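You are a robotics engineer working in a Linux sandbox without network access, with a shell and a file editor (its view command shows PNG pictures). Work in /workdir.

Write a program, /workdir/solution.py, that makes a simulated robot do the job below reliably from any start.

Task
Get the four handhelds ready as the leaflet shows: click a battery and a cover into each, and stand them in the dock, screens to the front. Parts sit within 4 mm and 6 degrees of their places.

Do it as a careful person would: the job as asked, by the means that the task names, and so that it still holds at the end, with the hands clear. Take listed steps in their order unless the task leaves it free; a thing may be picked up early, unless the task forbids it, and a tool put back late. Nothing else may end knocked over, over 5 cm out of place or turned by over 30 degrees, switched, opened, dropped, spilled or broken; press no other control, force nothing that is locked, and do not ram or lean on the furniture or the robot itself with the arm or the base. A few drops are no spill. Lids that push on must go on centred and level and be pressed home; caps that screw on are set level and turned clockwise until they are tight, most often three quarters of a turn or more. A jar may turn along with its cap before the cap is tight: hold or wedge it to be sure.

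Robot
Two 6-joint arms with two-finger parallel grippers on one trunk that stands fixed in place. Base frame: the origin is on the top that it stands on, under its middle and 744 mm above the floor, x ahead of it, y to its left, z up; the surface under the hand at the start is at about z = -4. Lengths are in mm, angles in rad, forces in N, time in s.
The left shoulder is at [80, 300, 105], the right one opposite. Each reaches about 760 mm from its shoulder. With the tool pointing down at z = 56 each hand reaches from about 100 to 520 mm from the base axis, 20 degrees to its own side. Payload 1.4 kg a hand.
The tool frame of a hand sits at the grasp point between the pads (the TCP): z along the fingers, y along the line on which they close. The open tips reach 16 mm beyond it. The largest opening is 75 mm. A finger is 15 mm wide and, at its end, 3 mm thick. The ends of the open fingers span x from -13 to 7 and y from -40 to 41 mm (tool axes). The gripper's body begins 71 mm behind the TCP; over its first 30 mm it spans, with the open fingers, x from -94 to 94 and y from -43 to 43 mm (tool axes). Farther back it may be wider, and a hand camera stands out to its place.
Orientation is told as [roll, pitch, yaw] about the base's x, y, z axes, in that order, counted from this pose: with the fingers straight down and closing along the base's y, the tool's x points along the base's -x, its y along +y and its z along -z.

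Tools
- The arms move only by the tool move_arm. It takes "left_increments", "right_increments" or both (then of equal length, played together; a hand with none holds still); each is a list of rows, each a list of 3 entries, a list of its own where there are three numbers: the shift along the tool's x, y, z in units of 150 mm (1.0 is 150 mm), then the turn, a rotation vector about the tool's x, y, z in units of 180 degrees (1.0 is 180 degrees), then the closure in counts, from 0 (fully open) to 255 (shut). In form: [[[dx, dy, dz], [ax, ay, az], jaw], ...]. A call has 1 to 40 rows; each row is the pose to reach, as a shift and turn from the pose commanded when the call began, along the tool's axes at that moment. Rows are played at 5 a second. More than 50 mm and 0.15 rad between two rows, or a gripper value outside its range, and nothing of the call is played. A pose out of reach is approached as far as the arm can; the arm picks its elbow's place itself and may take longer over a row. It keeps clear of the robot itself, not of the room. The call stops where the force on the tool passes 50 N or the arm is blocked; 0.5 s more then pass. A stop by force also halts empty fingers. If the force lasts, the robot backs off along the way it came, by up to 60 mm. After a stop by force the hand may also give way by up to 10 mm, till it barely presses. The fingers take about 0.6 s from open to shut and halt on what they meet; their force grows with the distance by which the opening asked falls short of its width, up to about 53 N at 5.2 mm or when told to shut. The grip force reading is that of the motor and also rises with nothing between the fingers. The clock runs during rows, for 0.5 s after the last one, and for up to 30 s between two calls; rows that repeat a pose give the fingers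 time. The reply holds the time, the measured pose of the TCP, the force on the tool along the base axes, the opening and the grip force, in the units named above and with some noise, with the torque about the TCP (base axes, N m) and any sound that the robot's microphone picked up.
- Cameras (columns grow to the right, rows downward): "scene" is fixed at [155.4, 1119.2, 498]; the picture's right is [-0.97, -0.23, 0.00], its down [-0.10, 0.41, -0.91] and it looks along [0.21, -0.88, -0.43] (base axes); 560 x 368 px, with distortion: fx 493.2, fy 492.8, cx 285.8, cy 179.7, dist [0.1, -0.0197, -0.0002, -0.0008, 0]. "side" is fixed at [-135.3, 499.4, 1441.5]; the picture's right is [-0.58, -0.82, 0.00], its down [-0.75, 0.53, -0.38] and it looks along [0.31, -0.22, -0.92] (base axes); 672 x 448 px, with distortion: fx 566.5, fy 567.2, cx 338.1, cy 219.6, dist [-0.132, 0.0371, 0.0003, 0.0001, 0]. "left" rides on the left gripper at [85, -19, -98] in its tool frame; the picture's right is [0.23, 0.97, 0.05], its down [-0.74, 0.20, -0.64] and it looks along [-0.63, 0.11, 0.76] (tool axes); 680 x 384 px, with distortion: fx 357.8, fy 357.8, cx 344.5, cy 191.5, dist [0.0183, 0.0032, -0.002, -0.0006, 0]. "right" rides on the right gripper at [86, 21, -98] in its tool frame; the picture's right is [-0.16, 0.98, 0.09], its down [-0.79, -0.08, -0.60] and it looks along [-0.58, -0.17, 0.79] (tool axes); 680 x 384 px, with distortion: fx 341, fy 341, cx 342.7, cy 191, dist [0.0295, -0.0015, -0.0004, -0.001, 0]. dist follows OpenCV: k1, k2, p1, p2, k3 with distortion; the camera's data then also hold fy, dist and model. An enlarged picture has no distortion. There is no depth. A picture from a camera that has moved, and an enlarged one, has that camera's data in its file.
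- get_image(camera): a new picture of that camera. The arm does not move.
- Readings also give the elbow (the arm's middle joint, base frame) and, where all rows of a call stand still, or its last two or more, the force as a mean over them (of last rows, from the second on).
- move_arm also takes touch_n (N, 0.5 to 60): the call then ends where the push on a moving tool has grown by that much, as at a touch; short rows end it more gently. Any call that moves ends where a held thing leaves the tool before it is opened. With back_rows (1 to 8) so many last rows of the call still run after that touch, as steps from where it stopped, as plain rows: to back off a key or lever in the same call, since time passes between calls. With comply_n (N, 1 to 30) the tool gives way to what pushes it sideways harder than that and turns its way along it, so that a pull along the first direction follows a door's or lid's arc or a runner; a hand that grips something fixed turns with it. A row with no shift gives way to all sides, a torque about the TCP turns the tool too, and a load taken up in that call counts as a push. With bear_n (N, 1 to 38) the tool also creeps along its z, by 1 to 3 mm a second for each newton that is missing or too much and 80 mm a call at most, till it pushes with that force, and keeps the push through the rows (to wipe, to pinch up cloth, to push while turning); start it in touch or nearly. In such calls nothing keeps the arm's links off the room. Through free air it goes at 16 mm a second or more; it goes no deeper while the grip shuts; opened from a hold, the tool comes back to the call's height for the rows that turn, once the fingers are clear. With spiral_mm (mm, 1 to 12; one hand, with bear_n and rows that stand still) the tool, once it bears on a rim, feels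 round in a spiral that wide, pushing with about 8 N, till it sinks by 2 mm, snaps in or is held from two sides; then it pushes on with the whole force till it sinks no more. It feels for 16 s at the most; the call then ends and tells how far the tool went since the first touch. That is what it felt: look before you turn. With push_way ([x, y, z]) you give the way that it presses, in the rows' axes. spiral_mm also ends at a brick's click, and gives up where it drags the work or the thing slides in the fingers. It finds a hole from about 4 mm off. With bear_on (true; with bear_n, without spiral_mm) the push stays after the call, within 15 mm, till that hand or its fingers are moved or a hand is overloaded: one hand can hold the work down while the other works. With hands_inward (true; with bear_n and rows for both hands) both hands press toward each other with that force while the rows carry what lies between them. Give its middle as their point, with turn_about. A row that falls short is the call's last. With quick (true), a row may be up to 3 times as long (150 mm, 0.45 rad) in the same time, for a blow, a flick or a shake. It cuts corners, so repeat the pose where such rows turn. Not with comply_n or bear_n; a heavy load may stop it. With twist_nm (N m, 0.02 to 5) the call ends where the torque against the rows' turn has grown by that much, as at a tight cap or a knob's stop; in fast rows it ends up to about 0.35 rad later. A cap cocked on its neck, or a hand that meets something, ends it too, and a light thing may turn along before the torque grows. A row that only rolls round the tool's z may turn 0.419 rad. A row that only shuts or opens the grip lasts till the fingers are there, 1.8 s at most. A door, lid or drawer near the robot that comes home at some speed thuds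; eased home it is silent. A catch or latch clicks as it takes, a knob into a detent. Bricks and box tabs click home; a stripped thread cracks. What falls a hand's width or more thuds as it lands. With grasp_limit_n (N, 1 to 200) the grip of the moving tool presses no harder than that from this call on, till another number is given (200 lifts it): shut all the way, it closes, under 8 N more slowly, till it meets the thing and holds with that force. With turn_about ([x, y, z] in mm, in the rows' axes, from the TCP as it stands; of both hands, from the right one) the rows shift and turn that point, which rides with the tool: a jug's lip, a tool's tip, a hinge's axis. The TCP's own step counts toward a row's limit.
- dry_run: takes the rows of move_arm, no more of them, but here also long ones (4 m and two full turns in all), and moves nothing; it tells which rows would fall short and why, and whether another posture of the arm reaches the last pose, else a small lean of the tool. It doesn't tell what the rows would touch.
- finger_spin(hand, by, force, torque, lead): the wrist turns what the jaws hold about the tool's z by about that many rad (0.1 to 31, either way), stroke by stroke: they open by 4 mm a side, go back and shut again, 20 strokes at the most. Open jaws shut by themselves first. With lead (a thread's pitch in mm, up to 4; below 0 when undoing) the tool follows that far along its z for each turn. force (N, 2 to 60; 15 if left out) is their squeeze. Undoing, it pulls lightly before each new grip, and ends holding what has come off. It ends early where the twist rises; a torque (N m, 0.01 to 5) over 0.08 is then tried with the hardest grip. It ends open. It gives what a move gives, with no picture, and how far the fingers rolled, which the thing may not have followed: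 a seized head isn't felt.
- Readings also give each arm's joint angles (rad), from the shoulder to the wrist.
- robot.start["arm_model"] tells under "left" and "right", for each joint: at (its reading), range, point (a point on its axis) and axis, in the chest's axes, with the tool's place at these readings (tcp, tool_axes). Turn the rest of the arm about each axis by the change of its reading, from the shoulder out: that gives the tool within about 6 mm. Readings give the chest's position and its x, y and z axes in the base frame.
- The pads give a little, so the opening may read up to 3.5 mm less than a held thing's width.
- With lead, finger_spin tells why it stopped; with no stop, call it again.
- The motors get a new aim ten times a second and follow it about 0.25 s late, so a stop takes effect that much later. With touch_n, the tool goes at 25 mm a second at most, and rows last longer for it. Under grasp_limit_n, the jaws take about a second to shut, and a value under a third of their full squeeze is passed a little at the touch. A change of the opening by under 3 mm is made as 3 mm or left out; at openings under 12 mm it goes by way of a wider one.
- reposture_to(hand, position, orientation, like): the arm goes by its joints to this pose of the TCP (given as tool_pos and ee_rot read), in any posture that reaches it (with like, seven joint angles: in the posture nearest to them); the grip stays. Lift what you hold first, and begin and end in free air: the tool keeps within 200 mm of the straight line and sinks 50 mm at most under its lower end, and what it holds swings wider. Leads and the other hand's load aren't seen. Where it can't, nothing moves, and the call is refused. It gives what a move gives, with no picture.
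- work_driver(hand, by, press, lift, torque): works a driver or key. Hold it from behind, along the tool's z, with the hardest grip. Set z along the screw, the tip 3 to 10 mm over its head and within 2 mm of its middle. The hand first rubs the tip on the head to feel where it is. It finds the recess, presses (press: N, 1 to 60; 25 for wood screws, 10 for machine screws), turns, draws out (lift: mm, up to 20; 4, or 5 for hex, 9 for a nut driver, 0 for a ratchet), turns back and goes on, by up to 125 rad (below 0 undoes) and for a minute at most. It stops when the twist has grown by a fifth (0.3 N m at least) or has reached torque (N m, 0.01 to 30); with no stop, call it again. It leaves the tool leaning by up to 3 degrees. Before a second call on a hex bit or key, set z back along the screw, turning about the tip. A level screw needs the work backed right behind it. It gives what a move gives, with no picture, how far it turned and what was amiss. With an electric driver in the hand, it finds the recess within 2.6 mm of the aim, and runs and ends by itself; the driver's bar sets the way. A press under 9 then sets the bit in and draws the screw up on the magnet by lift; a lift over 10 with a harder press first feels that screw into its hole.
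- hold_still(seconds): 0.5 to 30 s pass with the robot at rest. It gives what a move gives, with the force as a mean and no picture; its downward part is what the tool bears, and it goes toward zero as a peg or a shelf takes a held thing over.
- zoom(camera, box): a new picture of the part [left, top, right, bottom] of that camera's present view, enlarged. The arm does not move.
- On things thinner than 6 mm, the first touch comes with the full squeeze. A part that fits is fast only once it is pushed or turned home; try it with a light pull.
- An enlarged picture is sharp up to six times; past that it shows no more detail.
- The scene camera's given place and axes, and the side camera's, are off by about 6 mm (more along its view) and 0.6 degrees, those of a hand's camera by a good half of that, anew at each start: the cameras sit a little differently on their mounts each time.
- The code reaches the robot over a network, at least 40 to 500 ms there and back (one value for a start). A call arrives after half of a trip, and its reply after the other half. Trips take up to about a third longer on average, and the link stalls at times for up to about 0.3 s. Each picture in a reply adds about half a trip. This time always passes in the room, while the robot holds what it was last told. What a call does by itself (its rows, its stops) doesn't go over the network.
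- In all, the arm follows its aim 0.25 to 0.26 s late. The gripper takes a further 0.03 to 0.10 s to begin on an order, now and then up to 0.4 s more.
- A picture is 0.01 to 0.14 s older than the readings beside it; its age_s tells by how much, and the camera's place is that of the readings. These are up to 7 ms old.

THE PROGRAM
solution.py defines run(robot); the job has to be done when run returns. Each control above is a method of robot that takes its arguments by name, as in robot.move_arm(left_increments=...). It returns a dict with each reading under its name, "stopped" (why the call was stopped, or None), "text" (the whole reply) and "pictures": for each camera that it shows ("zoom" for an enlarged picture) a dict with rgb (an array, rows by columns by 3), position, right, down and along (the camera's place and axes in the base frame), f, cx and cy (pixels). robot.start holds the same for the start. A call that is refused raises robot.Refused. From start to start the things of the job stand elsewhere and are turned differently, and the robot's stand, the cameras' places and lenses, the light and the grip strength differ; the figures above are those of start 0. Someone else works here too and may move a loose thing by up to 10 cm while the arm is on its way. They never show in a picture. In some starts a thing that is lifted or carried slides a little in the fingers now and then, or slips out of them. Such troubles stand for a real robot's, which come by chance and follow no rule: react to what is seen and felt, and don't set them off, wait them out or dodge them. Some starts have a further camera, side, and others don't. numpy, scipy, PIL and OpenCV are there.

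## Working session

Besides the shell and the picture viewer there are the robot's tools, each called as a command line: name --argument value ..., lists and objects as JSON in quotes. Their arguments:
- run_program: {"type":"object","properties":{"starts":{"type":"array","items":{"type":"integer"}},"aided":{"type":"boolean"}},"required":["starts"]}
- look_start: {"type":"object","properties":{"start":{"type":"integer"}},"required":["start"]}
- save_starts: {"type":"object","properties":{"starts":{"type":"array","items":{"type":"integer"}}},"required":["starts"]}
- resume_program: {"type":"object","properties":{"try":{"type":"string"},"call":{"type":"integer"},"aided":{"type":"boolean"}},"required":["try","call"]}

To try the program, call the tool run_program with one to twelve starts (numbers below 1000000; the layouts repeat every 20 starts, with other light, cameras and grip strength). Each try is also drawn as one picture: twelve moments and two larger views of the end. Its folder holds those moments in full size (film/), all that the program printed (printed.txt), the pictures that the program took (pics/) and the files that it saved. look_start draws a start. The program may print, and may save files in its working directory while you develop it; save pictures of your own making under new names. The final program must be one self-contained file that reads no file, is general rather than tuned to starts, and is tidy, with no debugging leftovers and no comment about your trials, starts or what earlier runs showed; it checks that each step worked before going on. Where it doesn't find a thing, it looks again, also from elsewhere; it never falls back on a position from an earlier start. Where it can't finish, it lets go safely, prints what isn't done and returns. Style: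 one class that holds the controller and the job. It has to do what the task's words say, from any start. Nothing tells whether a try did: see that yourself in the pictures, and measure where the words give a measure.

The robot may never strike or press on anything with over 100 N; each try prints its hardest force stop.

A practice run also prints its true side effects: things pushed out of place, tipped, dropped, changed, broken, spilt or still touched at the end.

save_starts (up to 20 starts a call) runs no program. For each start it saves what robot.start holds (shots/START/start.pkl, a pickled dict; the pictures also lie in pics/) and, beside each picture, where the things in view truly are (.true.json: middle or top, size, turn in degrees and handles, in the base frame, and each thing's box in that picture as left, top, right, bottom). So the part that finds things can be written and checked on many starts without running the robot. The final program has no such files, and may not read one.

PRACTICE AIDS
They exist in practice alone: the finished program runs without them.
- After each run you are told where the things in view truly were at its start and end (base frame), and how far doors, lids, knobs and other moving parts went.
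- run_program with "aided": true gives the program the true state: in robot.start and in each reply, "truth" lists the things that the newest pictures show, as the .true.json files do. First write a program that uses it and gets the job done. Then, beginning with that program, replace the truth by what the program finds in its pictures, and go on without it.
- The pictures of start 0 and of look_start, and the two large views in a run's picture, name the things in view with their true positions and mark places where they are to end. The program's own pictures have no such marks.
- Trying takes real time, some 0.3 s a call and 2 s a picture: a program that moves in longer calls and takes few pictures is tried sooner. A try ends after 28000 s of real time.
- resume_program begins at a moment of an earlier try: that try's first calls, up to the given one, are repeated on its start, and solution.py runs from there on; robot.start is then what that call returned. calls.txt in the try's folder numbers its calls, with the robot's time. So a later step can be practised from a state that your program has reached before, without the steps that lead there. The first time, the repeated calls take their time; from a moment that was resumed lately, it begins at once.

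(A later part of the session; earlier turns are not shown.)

```bash
cd /workdir && cat src/a_geom.py src/b_arm.py src/c_shape.py
```

```text
"""Click a battery and a cover into each of four handhelds and stand them in their dock.

The hand cameras fit edge models of the things to their pictures. One Kalman filter takes all
these fits, and so learns where the things are and how far each arm truly is from its readings.
"""
import itertools
import math
from types import SimpleNamespace

import cv2
import numpy as np
from scipy import linalg, ndimage
from scipy.optimize import linear_sum_assignment
from scipy.spatial import ConvexHull
from scipy.spatial.distance import cdist
from scipy.spatial.transform import Rotation

EYE = np.eye(3)
DOWN = np.diag([-1.0, 1.0, -1.0, 1.0])  # the tool pointing down, closing along y


# ---------------------------------------------------------------- poses (4 x 4, mm)

def shift(x=0.0, y=0.0, z=0.0):
    pose = np.eye(4)
    pose[:3, 3] = x, y, z
    return pose


def turn(x=0.0, y=0.0, z=0.0):
    """The turn by a rotation vector in degrees."""
    return nudge((0.0, 0.0, 0.0, math.radians(x), math.radians(y), math.radians(z)))


def nudge(v):
    """The pose of a shift (mm) and a rotation vector (rad)."""
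    pose = np.eye(4)
    pose[:3, :3] = cv2.Rodrigues(np.array(v[3:6], float))[0]
    pose[:3, 3] = v[:3]
    return pose


def lying(x, y, z, yaw):
    return shift(x, y, z) @ turn(z=yaw)


def inverse(pose):
    out = np.eye(4)
    out[:3, :3] = pose[:3, :3].T
    out[:3, 3] = -pose[:3, :3].T @ pose[:3, 3]
    return out


def scaled(pose, factor):
    out = pose.copy()
    out[:3, 3] *= factor
    return out


def apply(pose, points):
    return np.asarray(points, float) @ pose[:3, :3].T + pose[:3, 3]


def rotvec(m):
    v = 0.5 * np.array([m[2, 1] - m[1, 2], m[0, 2] - m[2, 0], m[1, 0] - m[0, 1]])
    sine, cosine = math.sqrt(v @ v), 0.5 * (m[0, 0] + m[1, 1] + m[2, 2] - 1)
    if cosine < -0.9:
        return Rotation.from_matrix(m[:3, :3]).as_rotvec()
    return v if sine < 1e-9 else v * (math.atan2(sine, cosine) / sine)


def between(a, b):
    """The nudge that leads from pose a to pose b, in the axes of a."""
    step = inverse(a) @ b
    return np.concatenate([step[:3, 3], rotvec(step)])


def gap(a, b):
    """Distance (mm) and angle (degrees) between two poses."""
    v = between(a, b)
    return np.linalg.norm(v[:3]), math.degrees(np.linalg.norm(v[3:]))


def heading(pose):
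    return math.degrees(math.atan2(pose[1, 0], pose[0, 0]))


def lean(pose):
    return math.degrees(math.acos(np.clip(pose[2, 2], -1, 1)))


def adjoint(pose):
    """The matrix that takes a nudge of a pose to the same motion about the outer frame."""
    out = np.kron(np.eye(2), pose[:3, :3])
    out[:3, 3:] = np.cross(pose[:3, 3], pose[:3, :3].T).T
    return out


def spread(mm, degrees):
    """Standard deviations for a nudge."""
    return np.concatenate([np.ones(3) * mm, np.ones(3) * np.radians(degrees)])


# ---------------------------------------------------------------- kinematics

JOINTS = [0, 1, 3, 4, 5, 6]  # the third reading belongs to no joint
SQUARE = np.array([0, 0, np.pi / 2, np.pi / 2, np.pi / 2, 0])  # upper arm up, tool down


def make_arm(model, chest):
    """An arm of a yaw joint, three parallel joints, a side tilt and a roll, told from its foot."""
    points, axes = np.array(model["point"], float)[JOINTS] + chest, np.array(model["axis"], float)[JOINTS]
    foot = points[0] * (1, 1, 0)
    arm = SimpleNamespace(foot=shift(*foot), points=points - foot, axes=axes / np.linalg.norm(axes, axis=1)[:, None],
                          at=np.array(model["at"], float)[JOINTS], limits=np.array(model["range"], float)[JOINTS],
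                          tool=shift(*(np.array(model["tcp"]) + chest - foot)))
    arm.tool[:3, :3] = Rotation.from_matrix(np.array(model["tool_axes"]).T).as_matrix()
    arm.tool, arm.points, arm.axes = chain(arm, SQUARE)
    arm.at, p = SQUARE, arm.points
    arm.sense = np.sign([arm.axes[0, 2], arm.axes[4, 0], arm.axes[5, 2]])
    arm.wrist = apply(inverse(arm.tool), [p[5, 0], p[5, 1], p[4, 2]])
    arm.shoulder = p[1, [0, 2]]
    arm.upper = p[2, 2] - p[1, 2]
    arm.fore = math.hypot(p[3, 0] - p[2, 0], p[3, 2] - p[2, 2])
    arm.crook = math.atan2(p[3, 2] - p[2, 2], p[3, 0] - p[2, 0])
    arm.neck = p[3, 2] - p[4, 2]
    return arm


def chain(arm, q):
    """The tool's pose, and a point and the direction of each joint's axis."""
    rot, pos = np.eye(3), np.zeros(3)
    points, axes = np.empty((6, 3)), np.empty((6, 3))
    for i in range(6):
        points[i], axes[i] = rot @ arm.points[i] + pos, rot @ arm.axes[i]
        rot = rot @ cv2.Rodrigues(arm.axes[i] * (q[i] - arm.at[i]))[0]
        pos = points[i] - rot @ arm.points[i]
    pose = shift(*pos)
    pose[:3, :3] = rot
    return pose @ arm.tool, points, axes


def posture_of(arm, pose):
    """A pose as the wrist's bearing, radius and height, and the tool's pitch, tilt and roll."""
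    x, y, height = apply(pose, arm.wrist)
    bearing = math.atan2(y, x)
    c, s = math.cos(bearing), math.sin(bearing)
    m = np.array([[c, s, 0], [-s, c, 0], [0, 0, 1]]) @ pose[:3, :3] @ DOWN[:3, :3]
    return np.array([bearing, math.hypot(x, y), height, math.atan2(m[0, 2], m[2, 2]),
                     -math.asin(max(-1.0, min(1.0, m[1, 2]))), math.atan2(m[1, 0], m[1, 1])])


def pose_of(arm, posture):
    bearing, _, _, pitch, tilt, roll = np.degrees(posture)
    return (turn(z=bearing) @ shift(posture[1], 0, posture[2]) @ turn(y=pitch) @ turn(x=tilt) @ turn(z=roll)
            @ DOWN @ shift(*-arm.wrist))


def joints_of(arm, pose):
    """The joint angles of a pose, limits aside; a pose that is too far away stretches the arm."""
    bearing, radius, height, pitch, tilt, roll = posture_of(arm, pose)
    out = radius + arm.neck * math.sin(pitch) - arm.shoulder[0]
    up = height + arm.neck * math.cos(pitch) - arm.shoulder[1]
    cosine = (out ** 2 + up ** 2 - arm.upper ** 2 - arm.fore ** 2) / (2 * arm.upper * arm.fore)
    bend = math.acos(max(-1.0, min(1.0, cosine)))
    first = math.atan2(out, up) - math.atan2(arm.fore * math.sin(bend), arm.upper + arm.fore * math.cos(bend))
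    second = bend + arm.crook
    return np.array([bearing * arm.sense[0], first, second, pitch + np.pi - first - second,
                     np.pi / 2 + tilt * arm.sense[1], roll * arm.sense[2]])


def slack(arm, q):
    """Degrees that the joint nearest to its end has left; below 0 out of reach."""
    return math.degrees(min((q - arm.limits[:, 0]).min(), (arm.limits[:, 1] - q).min(), q[2] - arm.crook - 0.25))


# ---------------------------------------------------------------- shapes

# Tints, as shares of red, green, blue and saturation: what grows towards the inside of an edge.
LIGHT = np.array([0.33, 0.34, 0.33, 0.0])
ORANGE = np.array([1.0, -0.4, -0.6, 0.0])
BLUE = np.array([-0.4, -0.6, 1.0, 0.0])
GOLD = np.array([0.5, 0.5, 0.0, 0.0])
GREEN = np.array([-0.5, 1.0, -0.2, 0.0])
SLATE = np.array([-0.15, -0.2, -0.2, -0.8])


def rectangle(x0, x1, y0, y1):
    return [(x0, y0), (x1, y0), (x1, y1), (x0, y1)]


def disc(x, y, radius, corners=10):
    return [(x + radius * math.cos(a), y + radius * math.sin(a))
            for a in np.linspace(0, 2 * np.pi, corners, endpoint=False)]


def arrow(tail, neck, tip, shaft, barb):
    return [(-shaft, tail), (shaft, tail), (shaft, neck), (barb, neck), (0, tip), (-barb, neck), (-shaft, neck)]


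def edge(a, b, face, flank, tint, rounding=0.0, weight=1.0, crease=0.0):
    """An edge between two faces. It counts by `weight` as an outline or as a printed line (no
    flank), and by `crease` where both faces show."""
    return np.r_[a, b, face, flank, tint, rounding, weight, crease]


def printed(frame, polygon, tint, weight=1.0, sides=None):
    """The edges of a polygon that is printed, anticlockwise, on the xy plane of a frame."""
    corners = apply(frame, [(x, y, 0) for x, y in polygon])
    return [edge(corners[i], corners[(i + 1) % len(corners)], frame[:3, 2], np.zeros(3), tint, weight=weight)
            for i in sides or range(len(corners))]


def box(frame, half, tint, rounding, top=1.0, upright=1.0, bottom=1.0, crease=0.0):
    """The edges of a box, with a weight for those at its top, sides and bottom."""
    half, rot, edges = np.array(half, float), frame[:3, :3], []
    for along, first, second in ((0, 2, 1), (1, 2, 0), (2, 0, 1)):
        for s, t in itertools.product((1, -1), repeat=2):
            weight = upright if along == 2 else top if s > 0 else bottom
            middle, reach = (s * EYE[first] + t * EYE[second]) * half, EYE[along] * (half - rounding)
            edges.append(edge(apply(frame, middle - reach), apply(frame, middle + reach), s * rot[:, first],
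                              t * rot[:, second], tint, rounding, weight, crease * (along != 2 and s > 0)))
    return [line for line in edges if line[-2:].any()]


def make_shape(step, edges, blocks=()):
    """Points along the edges of a thing, and the blocks (frame, half size) by which it hides things."""
    rows = []
    for line in edges:
        a, way = line[:3], line[3:6] - line[:3]
        length = np.linalg.norm(way)
        count = max(1, int(length / step))
        rows += [np.r_[a + way * (i + 0.8) / (count + 0.6), way / length, line[6:]] for i in range(count)]
    point, along, face, flank, tint, rest = np.split(np.array(rows), (3, 6, 9, 12, 16), axis=1)
    return SimpleNamespace(step=step, point=point, along=along, face=face, flank=flank, tint=tint,
                           rounding=rest[:, 0], weight=rest[:, 1], crease=rest[:, 2],
                           blocks=[(frame, np.array(half, float)) for frame, half in blocks])


def facing(shape, eye):
    """The edge points that an eye sees: index, place, way to the inside and weight."""
    distance = np.linalg.norm(eye - shape.point, axis=1)
    ray = (eye - shape.point) / distance[:, None]
    on_face, on_flank = (shape.face * ray).sum(1), (shape.flank * ray).sum(1)
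    flat = ~shape.flank.any(1)
    outline = ~flat & (on_face * on_flank < 0)
    weight = np.where(outline | flat & (on_face > 0.2), shape.weight,
                      shape.crease * (on_face > 0.1) * np.clip(1000 * on_flank / distance - 1, 0, 1))
    both = shape.face + shape.flank
    out = np.where(outline[:, None], np.cross(shape.along, ray), both)
    out *= (np.sign((out * both).sum(1)) / (np.linalg.norm(out, axis=1) + 1e-9))[:, None]
    inward = np.where(flat[:, None], np.cross(shape.face, shape.along),
                      np.where(outline[:, None], -out, -shape.flank))
    point = shape.point + shape.rounding[:, None] * (out - both)
    index = np.flatnonzero(weight > 0)
    index = index[~hidden(eye, point[index], shape.blocks, -0.7)]
    return index, point[index], inward[index], weight[index]


def hidden(eye, points, blocks, margin):
    """Which points lie behind one of the blocks, grown by a margin."""
    out = np.zeros(len(points), bool)
    for frame, half in blocks:
        back = inverse(frame)
        start = apply(back, eye)
        ray = apply(back, points) - start + 1e-9
        a, b = (-half - margin - start) / ray, (half + margin - start) / ray
        enter, leave = np.minimum(a, b).max(1), np.maximum(a, b).min(1)
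        out |= (enter < leave) & (enter < 1) & (leave > 0)
    return out


def make_pattern(tint, cell, yaws, layers):
    """How a face looks in one colour contrast, at several turns: polygons with their values."""
    radius = np.linalg.norm(layers[0][0], axis=1).max()
    size, turns = 2 * int(radius / cell) + 3, []
    for yaw in yaws:
        canvas = np.zeros((4 * size, 4 * size, 2), np.float32)
        for polygon, value in layers:
            corners = np.array(polygon) @ turn(z=yaw)[:2, :2].T * 4 / cell + 2 * size - 0.5
            cv2.fillPoly(canvas, [np.rint(corners).astype(np.int32)], (value, 1))
        turns.append((yaw, *cv2.split(cv2.resize(canvas, (size, size), interpolation=cv2.INTER_AREA))))
    return SimpleNamespace(tint=tint, cell=cell, radius=radius, turns=turns)


def distances(points, frame, half):
    """How far points are from a box; below 0 inside it."""
    beyond = np.abs(apply(inverse(frame), points)) - half
    return np.linalg.norm(np.maximum(beyond, 0), axis=-1) + np.minimum(beyond.max(-1), 0)


def inside(point, boxes):
    return any(distances(point, frame, half) < 0 for frame, half in boxes)


def apart(a, b):
    """The least distance between two sets of balls."""
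    return (cdist(a[:, :3], b[:, :3]) - a[:, 3:] - b[:, 3]).min()
```

```bash
cd /workdir && cat src/d_models.py src/e_view.py
```

```text
# ---------------------------------------------------------------- the things, at their largest size
# x runs across a thing, y the way its arrow points, z out of its back; the dock's y is its rear.

ORIGIN = np.eye(4)
BATTERY_SEAT = shift(z=11.0)
COVER_SEAT = shift(z=16.5)
MOUTHS = [shift(85 * k, 1.3, 58.6) @ turn(x=-10) for k in (-1.5, -0.5, 0.5, 1.5)]
STANDING = shift(z=40) @ turn(z=180) @ turn(x=90)  # a handheld in a pocket, from the pocket's mouth
FACE_UP = turn(y=180)
SCREEN, BUTTON = rectangle(-20.25, 20.25, -3.4, 58.2), rectangle(-9.55, 9.55, -16.8, -7.3)


def make_kind(name, step, edges, solids, support, scores=(0.7, 0.8), blocks=None):
    """A kind of thing: its shape, the boxes that it fills, the support that a first sight of it needs,
    and the scores that a later and a first sight need."""
    solids = [(frame, np.array(half, float)) for frame, half in solids]
    return SimpleNamespace(name=name, shape=make_shape(step, edges, blocks or solids), solids=solids,
                           half=solids[0][1], support=support, scores=scores)


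def battery_edges(frame, bottom):
    top = frame @ shift(z=7.1)
    edges = box(frame, (18.5, 27.5, 7), BLUE, 1.0, bottom=bottom)
    edges += printed(top, rectangle(-16.6, 16.6, -25.5, 15.25), GOLD)
    edges += printed(top, rectangle(-16.6, 16.6, 15.25, 25.3), -BLUE, 0.3, (1, 2, 3))
    edges += printed(top, arrow(-10.25, -0.1, 12.25, 3.9, 11.6), -GOLD)
    edges += printed(top, rectangle(-13, 7, -20.9, -18.8), -LIGHT, 0.5, (0, 2))
    edges += printed(top, rectangle(-13, 13, -16.25, -14.15), -LIGHT, 0.5, (0, 2))
    for x in (-8.6, 0, 8.6):
        edges += printed(top, rectangle(x - 3.4, x + 3.4, 16.75, 24.6), GOLD)
    return edges


def cover_edges(frame):
    return (box(frame, (24, 34, 5.45), SLATE, 1.15, bottom=0.4)
            + box(frame, (24, 34, 5.2), LIGHT, 1.15, top=0, upright=0, bottom=0, crease=1))


def handheld_edges():
    edges = box(shift(z=6.45), (27, 75, 4.55), ORANGE, 1.1, bottom=0, upright=0.5, crease=0.2)
    edges += printed(shift(z=11.3), disc(0, 58.2, 5), -ORANGE)
    for yaw, a, b in ((0, 26, 75), (90, 74, 27), (180, 26, 75), (270, 74, 27)):
        edges += printed(turn(z=yaw) @ shift(y=-b) @ turn(x=90), rectangle(-a, a, 1.9, 11), ORANGE, 0.5, (0,))
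    return edges


def front_edges():
    face = FACE_UP @ shift(z=11.2)
    edges = box(FACE_UP @ shift(z=4.55), (27, 75, 6.45), SLATE, 2.0, top=0.5, upright=0.5, bottom=0)
    edges += printed(face, SCREEN, BLUE + 0.5 * LIGHT, 0.7) + printed(face, BUTTON, GOLD, 2.0)
    for top in (-20.5, -32.3, -44.1, -55.9):
        edges += printed(face, rectangle(-20, 20, top - 9.4, top), LIGHT, 0.6)
    return edges


def rim_edges(frame, a, b, tint, rounding, weight, crease):
    """The rim of a hollow with the half sizes a and b."""
    sides = [(frame @ turn(z=yaw), *half) for yaw, half in zip((0, 90, 180, 270), [(a, b), (b, a)] * 2)]
    return [edge(apply(side, (-c, -d, 0)), apply(side, (c, -d, 0)), side[:3, 2], side[:3, 1], tint, rounding,
                 weight, crease) for side, c, d in sides]


def bay_edges():
    edges = rim_edges(shift(z=11), 18.8, 28.1, ORANGE, 1.1, 1.0, 0.2)
    edges += printed(shift(z=4.3), arrow(-10.9, -0.3, 13.15, 4.5, 12.9), LIGHT)
    for x in (-9.3, 0, 9.3):
        edges += printed(shift(z=4.3), rectangle(x - 3.7, x + 3.7, 17.7, 26.05), GOLD)
    return edges


def make_dock():
    edges, blocks = box(shift(z=11), (180, 50, 11), -LIGHT, 2.5, bottom=0.5), [(shift(z=11), (179, 49, 10.5))]
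    for mouth in MOUTHS:
        edges += box(mouth @ shift(z=-17), (35, 18, 17), -LIGHT, 2.3, bottom=0)
        edges += rim_edges(mouth, 28.2, 12.2, LIGHT, 1.5, 0.7, 0.4)
        edges += printed(shift(z=22.9), disc(mouth[0, 3], -38.4, 2.35, 6), GREEN, 3)
        for side in (1, -1):
            blocks += [(mouth @ shift(0, 15 * side, -22), (35, 2.5, 21.5)),
                       (mouth @ shift(32 * side, 0, -22), (2.5, 18, 21.5))]
    solids = [(shift(z=11), (180, 50, 11))] + [(mouth @ shift(z=-20), (35, 18, 20)) for mouth in MOUTHS]
    return make_kind("dock", 4.0, edges, solids, 90, (0.6, 0.67), blocks)


BODY = (ORIGIN, (27, 75, 11))
BATTERY = make_kind("battery", 2.5, battery_edges(ORIGIN, 0.3), [(ORIGIN, (18.5, 27.5, 7))], 45)
COVER = make_kind("cover", 2.5, cover_edges(ORIGIN), [(ORIGIN, (24, 34, 5.5))], 28, (0.72, 0.86))
EMPTY = make_kind("empty handheld", 3.0, handheld_edges() + bay_edges(), [BODY], 55,
                  [(shift(z=-4), (27, 75, 7))] + [(shift(k * 23.15, 0, 7), (3.85, 75, 4)) for k in (1, -1)]
                  + [(shift(0, k * 51.65, 7), (27, 23.35, 4)) for k in (1, -1)])
LOADED = make_kind("handheld with battery", 3.0, handheld_edges() + battery_edges(BATTERY_SEAT, 0),
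                   [BODY, (BATTERY_SEAT, BATTERY.half)], 55)
CLOSED = make_kind("handheld with cover", 3.0, handheld_edges() + front_edges() + cover_edges(COVER_SEAT),
                   [BODY, (COVER_SEAT, COVER.half)], 55)
DOCK = make_dock()
HANDHELDS = (EMPTY, LOADED, CLOSED)

# What to search a picture for: a pattern, its height over the floor, and what it may turn out to be.
SEARCHES = [
    (make_pattern(-LIGHT, 6, range(-135, -44, 3),
                  [(rectangle(-200, 200, -70, 80), 0), (rectangle(-180, 180, -58, 55), 1)]),
     (14,), 1, [(DOCK, shift(x, y, -18)) for x in range(-60, 61, 15) for y in (-10, 10)]),
    (make_pattern(ORANGE, 3, range(0, 180, 6),
                  [(rectangle(-35, 35, -85, 85), 0), (rectangle(-27, 27, -75, 75), 1),
                   (rectangle(-20, 20, -29, 29), 0)]),
     (22,), 5, [(kind, lying(0, 0, -11, yaw)) for kind in HANDHELDS for yaw in (0, 180)]),
    (make_pattern(GOLD, 2, range(0, 360, 12),
                  [(rectangle(-23, 23, -32, 32), 0), (rectangle(-17, 17, -26, 15), 1),
                   (arrow(-10.5, 0, 12.5, 4, 12), 0.1), (rectangle(-12.5, 12.5, 17, 25), 0.6),
                   (rectangle(-13, 11, -21, -14.5), 0.5)]),
     (14, 38), 6, [(BATTERY, shift(z=-7))]),
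    (make_pattern(-LIGHT, 3, range(0, 180, 10), [(rectangle(-35, 35, -45, 45), 0), (rectangle(-26, 26, -36, 36), 1)]),
     (5.5, 30), 8, [(COVER, ORIGIN)]),
]


# ---------------------------------------------------------------- the hand (y from a finger's pad outward)

FINGER = [(-40, 1.25, -22.5), (-8.1, -0.15, 14.7), (3.65, 0.2, 16.45), (4.5, 2.8, 16.6), (4.7, 7.6, -11.3),
          (4.85, 16.85, -33.7)]
FINGER_HULLS = (FINGER[:5] + [(5, 0, -22)],
                [FINGER[0], FINGER[4], (5, 0, -11), (5, 24, -44), (5, 28, -56), (5, 28, -75), (5, 0, -75),
                 (-90, 1, -58), (-90, 1, -75)])
FINGER_BALLS = np.array([(-6.5, 1.5, 13.4, 1.5), (3, 1.5, 15, 1.5)] + [
    (x, radius, z, radius) for z, radius, back, count in (
        (7, 2.2, -12, 2), (0, 2.8, -18, 3), (-12, 4, -27, 3), (-25, 6.5, -36, 3), (-40, 10, -47, 3),
        (-60, 13.5, -80, 4)) for x in np.linspace(back, 5 - radius, count)])
PALM_BALLS = [(x, y, -85, 18) for x in (-80, -44, -8) for y in (-29, 0, 29)] + [
    (-44, 0, -120, 34), (-44, 0, -150, 36), (-44, 0, -185, 38), (5, 0, -125, 16), (30, 0, -122, 16), (55, 0, -118, 16)]
LINKS = np.r_[np.linspace(*np.eye(6)[[3, 2]], 6), np.linspace(*np.eye(6)[[2, 1]], 6)[1:4]]  # shares of the joints' places
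LATTICE = np.array(list(itertools.product((-1, 0, 1), (-1, -0.5, 0, 0.5, 1), (-1, 1))))
FIXTURES = [(shift(z=15), (58, 58, 20)), (shift(z=30), (42, 42, 30)), (shift(z=55), (32, 32, 60)),
            (shift(-65, 0, 350), (85, 22, 250))] + [
    solid for y in (300, -300) for solid in ((shift(67, y, 70), (48, 45, 75)), (shift(60, y, 0), (52, 102, 10)))]


def on_finger(points, side, opening):
    """Points of a finger in the tool's axes."""
    points = np.array(points, float)
    points[:, 1] = side * (points[:, 1] + opening / 2)
    return points


def finger_shape(opening, eye):
    """The outline of both fingers as the hand's camera sees it."""
    edges = []
    for side in (1, -1):
        corners = on_finger(FINGER[0 if opening / 2 - side * eye[1] > 6 else 2:], side, opening)[::-side]
        edges += [edge(a, b, (0.66, 0, -0.75), np.zeros(3), -LIGHT, weight=3 if np.linalg.norm(a - b) < 5 else 1)
                  for a, b in zip(corners, corners[1:])]
    return make_shape(1.0, edges)


# ---------------------------------------------------------------- grasps

def make_grasp(kind, frame, tilt, price, reach=(4, 0, 16.5)):
    """A grasp that brings the tool's point `reach` to the origin of a frame on a thing. The fingers
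    come down the frame's z and close along its y; `tilt` leans the hand towards its camera."""
    return SimpleNamespace(frame=frame, hold=turn(y=-tilt) @ DOWN @ shift(*np.negative(reach)), price=price,
                           width=2 * np.abs(frame[:3, 1]) @ kind.half)


BATTERY.grasps, COVER.grasps = ([make_grasp(kind, lying(0, 0, z, yaw) @ shift(-5), tilt, price + (yaw % 180 == 0) * across)
                                 for yaw in (0, 90, 180, 270) for tilt, price in ((0, 0), (-10, 1), (10, 1), (20, 4))]
                                for kind, z, across in ((BATTERY, -3, 0.5), (COVER, -3, 1.5)))
BACK_GRASPS = [make_grasp(CLOSED, lying(0, y, -7, yaw) @ shift(-5), tilt, abs(tilt) / 15 + abs(y) / 15)
               for yaw in (90, 270) for y in (0, -18, -36) for tilt in (0, -12, 15, 30)]
FRONT_GRASPS = [make_grasp(CLOSED, shift(0, y, -1) @ turn(y=180) @ turn(z=90), tilt, price + abs(y - 36) / 10, (-2, 0, 5))
                for y in (48, 36) for tilt, price in ((-35, 0), (-20, 1.5), (-45, 0.5))]
PRESSES = {kind.name: [make_grasp(kind, lying(0, 0, kind.half[2], yaw), tilt, tilt / 10)
                       for yaw in (0, 90, 180, 270) for tilt in (0, 12)] for kind in (BATTERY, COVER)}

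STAGES = (SimpleNamespace(part=BATTERY, before=EMPTY, after=LOADED, seat=BATTERY_SEAT, yaws=(0,)),
          SimpleNamespace(part=COVER, before=LOADED, after=CLOSED, seat=COVER_SEAT, yaws=(0, 180)))
ON_SEAT = (2.5, 11, 6)  # the misfit up to which a part can be pressed home


def least(table):
    """The index of a table's least effort."""
    if not np.isfinite(table).any():
        raise RuntimeError("neither hand reaches")
    return np.unravel_index(table.argmin(), table.shape)


# ---------------------------------------------------------------- pictures (poses in the camera's axes)

EDGE_NOISE = 0.7  # pixels


def camera_pose(picture):
    pose = shift(*picture["position"])
    axes = np.array([picture["right"], picture["down"], picture["along"]]).T
    pose[:3, :3] = Rotation.from_matrix(axes).as_matrix()
    return pose


def make_view(picture):
    """A picture without its distortion, and for each pixel the depth up to which nothing hides things."""
    f, centre = picture["f"], np.array([picture["cx"], picture["cy"]])
    rgb = picture["rgb"].astype(np.float32)
    free = np.full(rgb.shape[:2], 2000, np.float32)
    if picture.get("dist") is not None:
        lens, ideal = (np.array([[f, 0, centre[0]], [0, fy, centre[1]], [0, 0, 1]]) for fy in (picture["fy"], f))
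        maps = cv2.initUndistortRectifyMap(lens, np.array(picture["dist"], float), None, ideal,
                                           free.shape[::-1], cv2.CV_32FC1)
        rgb = cv2.remap(rgb, *maps, cv2.INTER_CUBIC, borderMode=cv2.BORDER_REPLICATE)
        free = cv2.remap(free, *maps, cv2.INTER_NEAREST)
    smooth = cv2.GaussianBlur(rgb, (0, 0), 0.7)
    colour = np.dstack([rgb, 100 * np.ptp(smooth, axis=2) / (np.abs(smooth).max(2) + 25)])
    return SimpleNamespace(f=f, centre=centre, colour=colour, free=cv2.erode(free, np.ones((5, 5)), borderValue=0))


def project(view, points):
    return view.centre + view.f * points[..., :2] / np.maximum(points[..., 2:], 1.0)


def shows(view, points):
    """Which points fall on a free part of the picture."""
    u, v = np.rint(project(view, points)).astype(int).T
    height, width = view.free.shape
    ok = (points[:, 2] > 20) & (u >= 0) & (u < width) & (v >= 0) & (v < height)
    ok[ok] = view.free[v[ok], u[ok]] > points[ok, 2]
    return ok


def leave_out(view, points, margin):
    """Leave out the part of the picture that a convex body covers."""
    points = points[points[:, 2] > 10]
    if len(points) > 2:
        hull = cv2.convexHull(np.rint(project(view, points)).astype(np.int32))
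        cv2.fillConvexPoly(view.free, hull, 0)
        cv2.polylines(view.free, [hull], True, 0, 2 * margin)


def laid_on(view, plane, half, cell):
    """The picture laid onto a plane (rows along its y), and which cells of it are in view."""
    x, y = np.meshgrid(*(np.arange(-int(h / cell), int(h / cell) + 1) * cell for h in half))
    points = apply(plane, np.c_[x.ravel(), y.ravel(), np.zeros(x.size)])
    steep = np.abs(points @ plane[:3, 2]) > 0.33 * np.linalg.norm(points, axis=1)
    pixels = project(view, points).reshape(*x.shape, 2).astype(np.float32)
    smooth = cv2.GaussianBlur(view.colour, (0, 0), 0.5 * cell)
    return cv2.remap(smooth, pixels, None, cv2.INTER_LINEAR), (shows(view, points) & steep).reshape(x.shape)


def candidates(view, pattern, plane, half, count):
    """The likeliest poses of a pattern on a plane, by masked correlation over all its turns."""
    cell = pattern.cell
    colour, seen = laid_on(view, plane, np.add(half, pattern.radius), cell)
    seen = seen.astype(np.float32)
    value = (colour @ pattern.tint).astype(np.float32) * seen
    best, yaws = np.zeros_like(value), np.zeros_like(value)
    for yaw, ink, area in pattern.turns:
        n, t, tt, v, vv, tv = (cv2.filter2D(a, -1, b, borderType=cv2.BORDER_CONSTANT) for a, b in (
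            (seen, area), (seen, ink), (seen, ink * ink), (value, area), (value * value, area), (value, ink)))
        n = np.maximum(n, 1)
        energy = np.maximum(tt - t * t / n, 0.02 * n) * np.maximum(vv - v * v / n, 60 * n)
        score = (tv - t * v / n) / np.sqrt(energy) * np.clip(2 * n / area.sum() - 0.5, 0, 1)
        yaws[score > best] = yaw
        best = np.maximum(best, score)
    found = []
    while len(found) < count and best.max() > 0.45:
        row, column = (int(i) for i in np.unravel_index(best.argmax(), best.shape))
        found.append(plane @ lying((column - best.shape[1] // 2) * cell, (row - best.shape[0] // 2) * cell,
                                   0, yaws[row, column]))
        cv2.circle(best, (column, row), int(30 / cell), 0, -1)
    return found


def edges_in(view, shape, pose, blocks=()):
    """The shape's edge points in view: index, place, pixel, normal to the inside and weight."""
    index, point, inward, weight = facing(shape, inverse(pose)[:3, 3])
    point = apply(pose, point)
    ok = shows(view, point)
    if ok.any():
        ok &= ~hidden(np.zeros(3), point, blocks, 1.0)
    index, point, inward, weight = index[ok], point[ok], inward[ok], weight[ok]
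    pixel = project(view, point)
    along = project(view, point + 0.1 * shape.along[index] @ pose[:3, :3].T) - pixel
    normal = along[:, ::-1] * (1, -1) / (np.linalg.norm(along, axis=1)[:, None] + 1e-12)
    inward = project(view, point + 0.1 * inward @ pose[:3, :3].T) - pixel
    normal *= np.sign((normal * inward).sum(1))[:, None]
    spacing = np.linalg.norm(along, axis=1) * 10 * shape.step
    return index, point, pixel, normal, weight * np.minimum(1, spacing / 5)


def match_edges(view, tint, pixel, normal, reach):
    """For each edge point, how far along its normal the picture has that edge, and how strong."""
    steps = np.arange(-2 * reach - 4, 2 * reach + 5) / 2
    line = pixel[:, None] + steps[:, None] * normal[:, None]
    side = 1.2 * normal[:, None, ::-1] * (1, -1)
    colour = sum(cv2.remap(view.colour, (line + k * side).astype(np.float32), None, cv2.INTER_LINEAR,
                           borderMode=cv2.BORDER_REPLICATE) for k in (-1, 0, 1)) / 3
    slope = ndimage.correlate1d(np.einsum("ijk,ik->ij", colour, tint), [-0.3, -0.45, 0, 0.45, 0.3], axis=1)
    steps, before, here, after = steps[3:-3], slope[:, 2:-4], slope[:, 3:-3], slope[:, 4:-2]
    merit = here * (here >= before) * (here > after) * np.exp(-(steps / (reach + 1)) ** 2)
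    best = np.arange(len(merit)), merit.argmax(1)
    a, b, c = before[best], here[best], after[best]
    fine = np.clip(0.25 * (a - c) / np.minimum(a - 2 * b + c, -1e-6), -0.25, 0.25)
    return steps[best[1]] + fine, np.where(merit[best] > 0, b, 0)


def fit_shape(view, shape, guess, doubt, reaches, blocks=()):
    """Fit a shape to the picture's edges, from a guess that is good to the spread `doubt`.

    Gives the pose, its covariance, the amount of edges in view, the amount found (support),
    their ratio (score) and the points found."""
    pose, prior = guess, np.diag(1 / doubt ** 2)
    for reach in reaches:
        index, point, pixel, normal, weight = edges_in(view, shape, pose, blocks)
        if len(index) < 12:
            return SimpleNamespace(pose=guess, amount=0.0, support=0.0, score=0.0)
        miss, strength = match_edges(view, shape.tint[index], pixel, normal, reach)
        trust = weight * np.clip((strength - 1.5) / 4, 0, 1)
        pull = view.f / point[:, 2:] * np.c_[normal, -(normal * point[:, :2] / point[:, 2:]).sum(1)]
        rows = np.c_[pull @ pose[:3, :3], np.cross(point - pose[:3, 3], pull) @ pose[:3, :3]]
        back, left = between(pose, guess), miss
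        for width in (0.8 * reach, 0.5 * reach, 0.3 * reach):
            share = trust / (1 + (left / width) ** 2) ** 2 / EDGE_NOISE ** 2
            information = rows.T @ (rows * share[:, None]) + prior
            step = np.linalg.solve(information, rows.T @ (share * miss) + prior @ back)
            left = miss - rows @ step
        pose = pose @ nudge(step)
    support = trust * (np.abs(left) < 1)
    return SimpleNamespace(pose=pose, noise=np.linalg.inv(information), amount=weight.sum(), support=support.sum(),
                           score=support.sum() / weight.sum(), points=point[support > 0.9 * weight])
```

```bash
cd /workdir && cat src/j1_belief.py src/j2_look.py
```

```text
# ---------------------------------------------------------------- the controller and the job

NEAR = (8, 5, 3, 2, 2)  # how many pixels the rounds of a fit search for an edge
FAR = (16, 12, 8, 6, 4, 3, 2, 2)
PLAY = math.radians(0.12)  # by how much a joint strays from its steady error
MODEL_NOISE = np.diag(spread((0.15, 0.15, 0.3), 0.15) ** 2)
JOSTLE = spread((3, 3, 0), (0, 0, 2))  # by how much a handheld may slide when it is worked on
HOVER = shift(z=48)
CHART_MIDDLE, CHART_HALF, CHART_CELL = (230, 0), (181, 301), 3
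FOOTPRINT = np.array(list(itertools.product(np.linspace(-1, 1, 11), np.linspace(-1, 1, 17), [0])))

# Postures of the left arm (the right one mirrors them): the wrist's bearing, radius and height, pitch, tilt, roll.
REST = (20, 190, 300, 0, 0, 0)
SURVEY = [(-25, 220, 306, 0, 0, 0), (-68, 230, 306, 0, 0, 0), (-55, 300, 306, 0, 0, 55), (-35, 400, 290, -8, 0, 35), (-30, 300, 356, -30, 0, 0),
          (-35, 340, 290, 0, 20, -60), (0, 250, 270, 0, 0, 80), (25, 180, 296, 0, 0, 0), (-10, 170, 296, 0, 0, 0)]


class Job:
    def __init__(self, robot):
        self.robot = robot
        self.unknowns, self.cov, self.things = [], np.zeros((0, 0)), []
        self.size = self.unknown(np.array([0.97]), [0.04])
        self.floor = self.unknown(np.zeros(1), [10.0])
        self.hands = [self.make_hand("left", 1), self.make_hand("right", -1)]
        self.random = np.random.default_rng(0)
        self.fences = [np.array([[1.0, 0.0, -600.0]])] * 2
        self.stages, self.last_seen = list(STAGES), None
        self.roughness = 60
        self.note(robot.start)

    def make_hand(self, name, side):
        start = self.robot.start
        arm = make_arm(start["arm_model"][name], np.array(start["chest position"]))
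        hand = SimpleNamespace(name=name, side=side, arm=arm, jaw=0, q=SQUARE, retreat=None)
        hand.base = self.unknown(arm.foot, spread((10, 4, 3), (0.4, 1, 0.6)))
        hand.bias = self.unknown(np.zeros(6), np.radians([0.1, 0.7, 0.7, 3, 3, 3]))
        hand.play = self.unknown(np.zeros(6), [PLAY] * 6)
        hand.flange = self.unknown(ORIGIN, spread((1, 0.5, 2), 0.15))
        mount = inverse(self.reading(start, hand)) @ camera_pose(start["pictures"][name])
        hand.camera = self.unknown(mount, spread((2.5, 2.5, 4), 0.25), holder=hand)
        return hand

    # ------------------------------------------------------------ what is known

    def unknown(self, value, doubt, **fields):
        """Add a pose or a vector to the filter."""
        slot = slice(len(self.cov), len(self.cov) + len(doubt))
        self.cov = linalg.block_diag(self.cov, np.diag(np.square(doubt)))
        self.unknowns.append(SimpleNamespace(slot=slot, value=value, **fields))
        return self.unknowns[-1]

    def loosen(self, unknown, doubt, keep=1.0):
        """Add doubt to an unknown, of whose ties to the others the share `keep` stays."""
        self.cov[unknown.slot] *= keep
        self.cov[:, unknown.slot] *= keep
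        self.cov[unknown.slot, unknown.slot] += np.diag(np.square(doubt))

    def observe(self, rows, miss, noise, gate=np.inf):
        """Take in a measurement, unless it is less likely than the gate allows."""
        link = self.cov @ rows.T
        weight = np.linalg.inv(rows @ link + noise)
        if miss @ weight @ miss > gate:
            return False
        step = link @ weight @ miss
        self.cov -= link @ weight @ link.T
        self.cov = (self.cov + self.cov.T) / 2
        for unknown in self.unknowns:
            change = step[unknown.slot]
            unknown.value = unknown.value @ nudge(change) if unknown.value.ndim == 2 else unknown.value + change
        return True

    @staticmethod
    def reading(reply, hand):
        pose = shift(*reply[hand.name + "_tool_pos"])
        pose[:3, :3] = Rotation.from_euler("xyz", reply[hand.name + "_ee_rot"]).as_matrix()
        return pose @ DOWN

    def note(self, reply):
        """Take in the readings of a reply."""
        self.reply = reply
        for hand in self.hands:
            q = joints_of(hand.arm, inverse(hand.arm.foot) @ self.reading(reply, hand))
            keep = math.exp(-3 * np.linalg.norm(q - hand.q))
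            hand.play.value = hand.play.value * keep
            hand.q, hand.opening, hand.force = q, reply[hand.name + "_opening"], np.array(reply[hand.name + "_force"])
            strain = max(0.0, np.linalg.norm(hand.force) - 6) / 12
            self.loosen(hand.play, [PLAY * (math.sqrt(1 - keep ** 2) + strain)] * 6, keep)

    @property
    def scale(self):
        return self.size.value[0]

    def other(self, hand):
        return self.hands[hand is self.hands[0]]

    def load(self, hand):
        return next((thing for thing in self.things if thing.holder is hand), None)

    def of_kind(self, *kinds):
        return [thing for thing in self.things if thing.kind in kinds]

    @staticmethod
    def tool(hand):
        """Where the tool truly is."""
        return hand.base.value @ chain(hand.arm, hand.q + hand.bias.value + hand.play.value)[0] @ hand.flange.value

    @staticmethod
    def joints(hand, pose):
        """What the joints read when the tool truly is at a pose."""
        q = joints_of(hand.arm, inverse(hand.base.value) @ pose @ inverse(hand.flange.value))
        return q - hand.bias.value - hand.play.value

    def where(self, body):
        return self.tool(body.holder) @ body.value if body.holder else body.value

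    def motion(self, body):
        """How a thing or a camera moves in the room with each of the unknowns."""
        rows, hand = np.zeros((6, len(self.cov))), body.holder
        rows[:, body.slot] = adjoint(self.where(body))
        if hand:
            _, points, axes = chain(hand.arm, hand.q + hand.bias.value)
            base = rows[:, hand.base.slot] = adjoint(hand.base.value)
            rows[:, hand.bias.slot] = rows[:, hand.play.slot] = base @ np.c_[np.cross(points, axes), axes].T
            rows[:, hand.flange.slot] = adjoint(self.tool(hand))
        return rows

    def new_thing(self, kind, pose):
        return self.unknown(pose, spread(100, 30), kind=kind, holder=None, fresh=True, firm=False)

    def put(self, thing, pose, holder, doubt):
        """Believe afresh that a thing is at a pose, held by a hand or by none."""
        thing.holder, thing.value = holder, inverse(self.tool(holder)) @ pose if holder else pose
        self.loosen(thing, doubt, 0.0)

    def settle(self, thing):
        """Use that a thing lies level, and at the height of the trays' floors, where that agrees with its look."""
        pose, rows = thing.value, np.zeros((3, len(self.cov)))
        rows[:, thing.slot] = np.kron(np.eye(2), pose[:3, :3])[2:5]
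        if self.observe(rows[1:], np.cross(pose[:3, 2], EYE[2])[:2] * pose[2, 2], np.eye(2) * 0.002 ** 2, 14):
            height = -4 if thing.kind is DOCK else thing.kind.half[2]
            rows[0, self.floor.slot], rows[0, self.size.slot] = -1, -height
            self.observe(rows[:1], self.floor.value + height * self.scale - thing.value[2, 3], 0.3 ** 2, 12)

    def solids(self, things, grow=0.0):
        """The boxes that things fill, in the room."""
        return [(self.where(thing) @ scaled(frame, self.scale), half * self.scale + grow)
                for thing in things for frame, half in thing.kind.solids]

    # ------------------------------------------------------------ looking

    def as_seen(self, view, pose):
        """A pose in the camera's axes, as far away as it would be for a thing of the model's size."""
        return scaled(inverse(self.where(view.hand.camera)) @ pose, 1 / self.scale)

    def in_room(self, view, pose):
        return self.where(view.hand.camera) @ scaled(pose, self.scale)

    def screens(self, view, things):
        """The boxes by which things hide others in a view."""
        back = inverse(self.where(view.hand.camera))
        return [(scaled(back @ frame, 1 / self.scale), half / self.scale) for frame, half in self.solids(things)]

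    def photograph(self, hand):
        """A new view, with a fit of the hand's own fingers, and then without the robot's parts."""
        view = make_view(self.robot.get_image(camera=hand.name)["pictures"][hand.name])
        view.hand, view.reply = hand, self.reply
        back = inverse(hand.camera.value)
        view.fingers = fit_shape(view, finger_shape(hand.opening, hand.camera.value[:3, 3]), back,
                                 spread((3, 3, 5), 0.2), (25, 16, 10, 6, 4, 3, 2))
        for side, hull in itertools.product((1, -1), FINGER_HULLS):
            leave_out(view, apply(back, on_finger(hull, side, hand.opening)), 4)
        leave_out(view, apply(back, list(itertools.product((8, -90), (-62, 62), (-64, -100)))), 2)
        other, back = self.other(hand), inverse(self.where(hand.camera))
        balls, free = self.balls(other, other.q, other.opening), view.free.copy()
        for middle, radius in sorted(zip(apply(back, balls[:, :3]), balls[:, 3] + 4), key=lambda b: b[1] - b[0][2]):
            if middle[2] > max(radius + 6, 0.4 * np.linalg.norm(middle)):
                pixels = view.f * radius * np.linalg.norm(middle) / middle[2] ** 2
                cv2.circle(free, [int(p) for p in project(view, middle)], int(pixels), middle[2] - radius, -1)
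        view.free = np.minimum(view.free, free)
        return view

    def absorb_fingers(self, view):
        """Learn from the fingers' outline how the camera sits on the hand."""
        camera, fit = view.hand.camera, view.fingers
        if fit.score > 0.8:
            rows = np.zeros((3, len(self.cov)))
            rows[:, camera.slot] = -adjoint(camera.value)[:3]
            self.observe(rows, (camera.value @ fit.pose)[:3, 3], fit.noise[:3, :3] + 0.3 ** 2 * EYE, 25)

    def absorb(self, view, thing, fit):
        """Take in the sight of a thing; where it doesn't agree with the belief, the thing has moved."""
        def agrees():
            pose = self.where(thing)
            guess = self.as_seen(view, pose)
            rows = adjoint(inverse(pose)) @ (self.motion(thing) - self.motion(view.hand.camera))
            rows[:3, self.size.slot] = inverse(guess)[:3, 3:]
            rows[:3] /= self.scale
            return self.observe(rows, between(guess, fit.pose), fit.noise + MODEL_NOISE, 35)

        if thing.fresh or not agrees():
            self.put(thing, self.in_room(view, fit.pose), thing.holder, spread(100, 30))
            agrees()
            if not thing.holder:
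                self.settle(thing)
        thing.fresh = False
        view.found.append(thing)
        view.points = np.concatenate([view.points, fit.points])

    def track(self, view):
        """Measure the known things in a view, from the top down, and list those that should show but don't."""
        view.found, view.missed, view.points = [], [], np.zeros((0, 3))
        for thing in sorted(self.things, key=lambda thing: -self.where(thing)[2, 3]):
            guess, shape = self.as_seen(view, self.where(thing)), thing.kind.shape
            if shows(view, apply(guess, shape.point)).mean() < 0.15:
                continue
            screens = self.screens(view, [other for other in self.things if other is not thing])
            for reaches in (NEAR, FAR):
                fit = fit_shape(view, shape, guess, spread(8, 4), reaches, screens)
                if fit.support > thing.kind.scores[0] * fit.amount + 5:
                    self.absorb(view, thing, fit)
                    break
            else:
                if fit.amount > 1.2 * thing.kind.support and fit.score < 0.4 and not thing.holder:
                    view.missed.append(thing)
        return view

    def look(self, hand):
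        return self.track(self.photograph(hand))

    def scan(self, view):
        """Search a view for things that are new or not where they were."""
        sought = [DOCK, *(stage.part for stage in self.stages)]
        sought += [self.stages[0].before, self.stages[0].after] if self.stages else [CLOSED]
        for pattern, heights, count, options in SEARCHES:
            options = [(kind, pose) for kind, pose in options if kind in sought]
            for height in heights if options else ():
                plane = shift(*self.tool(view.hand)[:2, 3], self.floor.value[0] + height * self.scale)
                for spot in candidates(view, pattern, self.as_seen(view, plane), (300, 300), count):
                    self.examine(view, [(kind, spot @ pose) for kind, pose in options])
        for thing in view.missed:
            if thing not in view.found:
                self.forget(thing)
                self.last_seen = thing.value[:3, 3]

    def examine(self, view, guesses):
        """Believe in the best of some guesses if it is good, and no longer in the things whose place it takes."""
        screens = self.screens(view, [thing for thing in self.things if thing.holder or thing in view.found])
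        fits = [(kind, fit_shape(view, kind.shape, guess, spread(20, (6, 6, 12)), FAR, screens)) for kind, guess in guesses]
        kind, fit = max(fits, key=lambda option: option[1].score * option[1].support ** 0.3)
        pose = self.in_room(view, fit.pose)
        if fit.score < kind.scores[1] or fit.support < kind.support or inside(pose[:3, 3], self.solids(view.found, 2)):
            return
        if hidden(np.zeros(3), view.points, [(fit.pose @ frame, half) for frame, half in kind.shape.blocks], -2).sum() > 10:
            return
        thing = self.new_thing(kind, pose)
        room = self.solids([thing], 4)
        for old in self.things:
            if not old.holder and (old.kind is DOCK if kind is DOCK else inside(old.value[:3, 3], room)):
                self.forget(old)
                if old.kind is kind and gap(old.value, thing.value)[1] < 20:
                    thing = old
        self.things.append(thing)
        self.absorb(view, thing, fit)

    def forget(self, thing):
        self.things = [other for other in self.things if other is not thing]

    def survey(self):
        """Look over the table with both hands; a second pass through the pictures starts from better guesses."""
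        prior, views = self.cov.copy(), []
        for hand in self.hands:
            for posture in SURVEY:
                self.travel(hand, self.posed(hand, posture))
                views.append(self.photograph(hand))
                self.absorb_fingers(views[-1])
                self.scan(self.track(views[-1]))
        self.cov = linalg.block_diag(prior, np.eye(len(self.cov) - len(prior)))
        for thing in self.things:
            thing.fresh = True
        for view in views:
            self.note(view.reply)
            self.absorb_fingers(view)
            self.track(view)
            self.chart(view)
        self.fences = [self.outline((*HANDHELDS, BATTERY, COVER), 420), self.outline((*HANDHELDS, COVER, DOCK), 200)]

    def outline(self, kinds, width):
        """The half planes that bound the table between the robot and some kinds of things."""
        corners = [apply(frame, LATTICE * half)[:, :2] for frame, half in self.solids(self.of_kind(*kinds))]
        return ConvexHull(np.concatenate(corners + [rectangle(-100, 200, -420, width)])).equations

    def chart(self, view):
        """Note how plain the table looks between the arms: things can be set down where it shows no edges."""
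        plane = self.as_seen(view, shift(*CHART_MIDDLE, self.floor.value[0] - 4))
        colour, seen = laid_on(view, plane, np.divide(CHART_HALF, self.scale), CHART_CELL / self.scale)
        steps = ndimage.morphological_gradient(cv2.blur(colour, (2, 2)), (3, 3, 1)).max(2)
        self.roughness = np.minimum(self.roughness, np.where(ndimage.binary_erosion(seen), steps, 60))

    def rough(self, pose, half):
        """The strongest edge that the table shows under a thing."""
        points = apply(pose, FOOTPRINT * (half * self.scale + 4))[:, :2]
        cells = (points - CHART_MIDDLE)[:, ::-1] / CHART_CELL + np.array(self.roughness.shape) // 2
        return np.sort(ndimage.map_coordinates(self.roughness, cells.T, order=0, cval=60))[-5:].mean()
```

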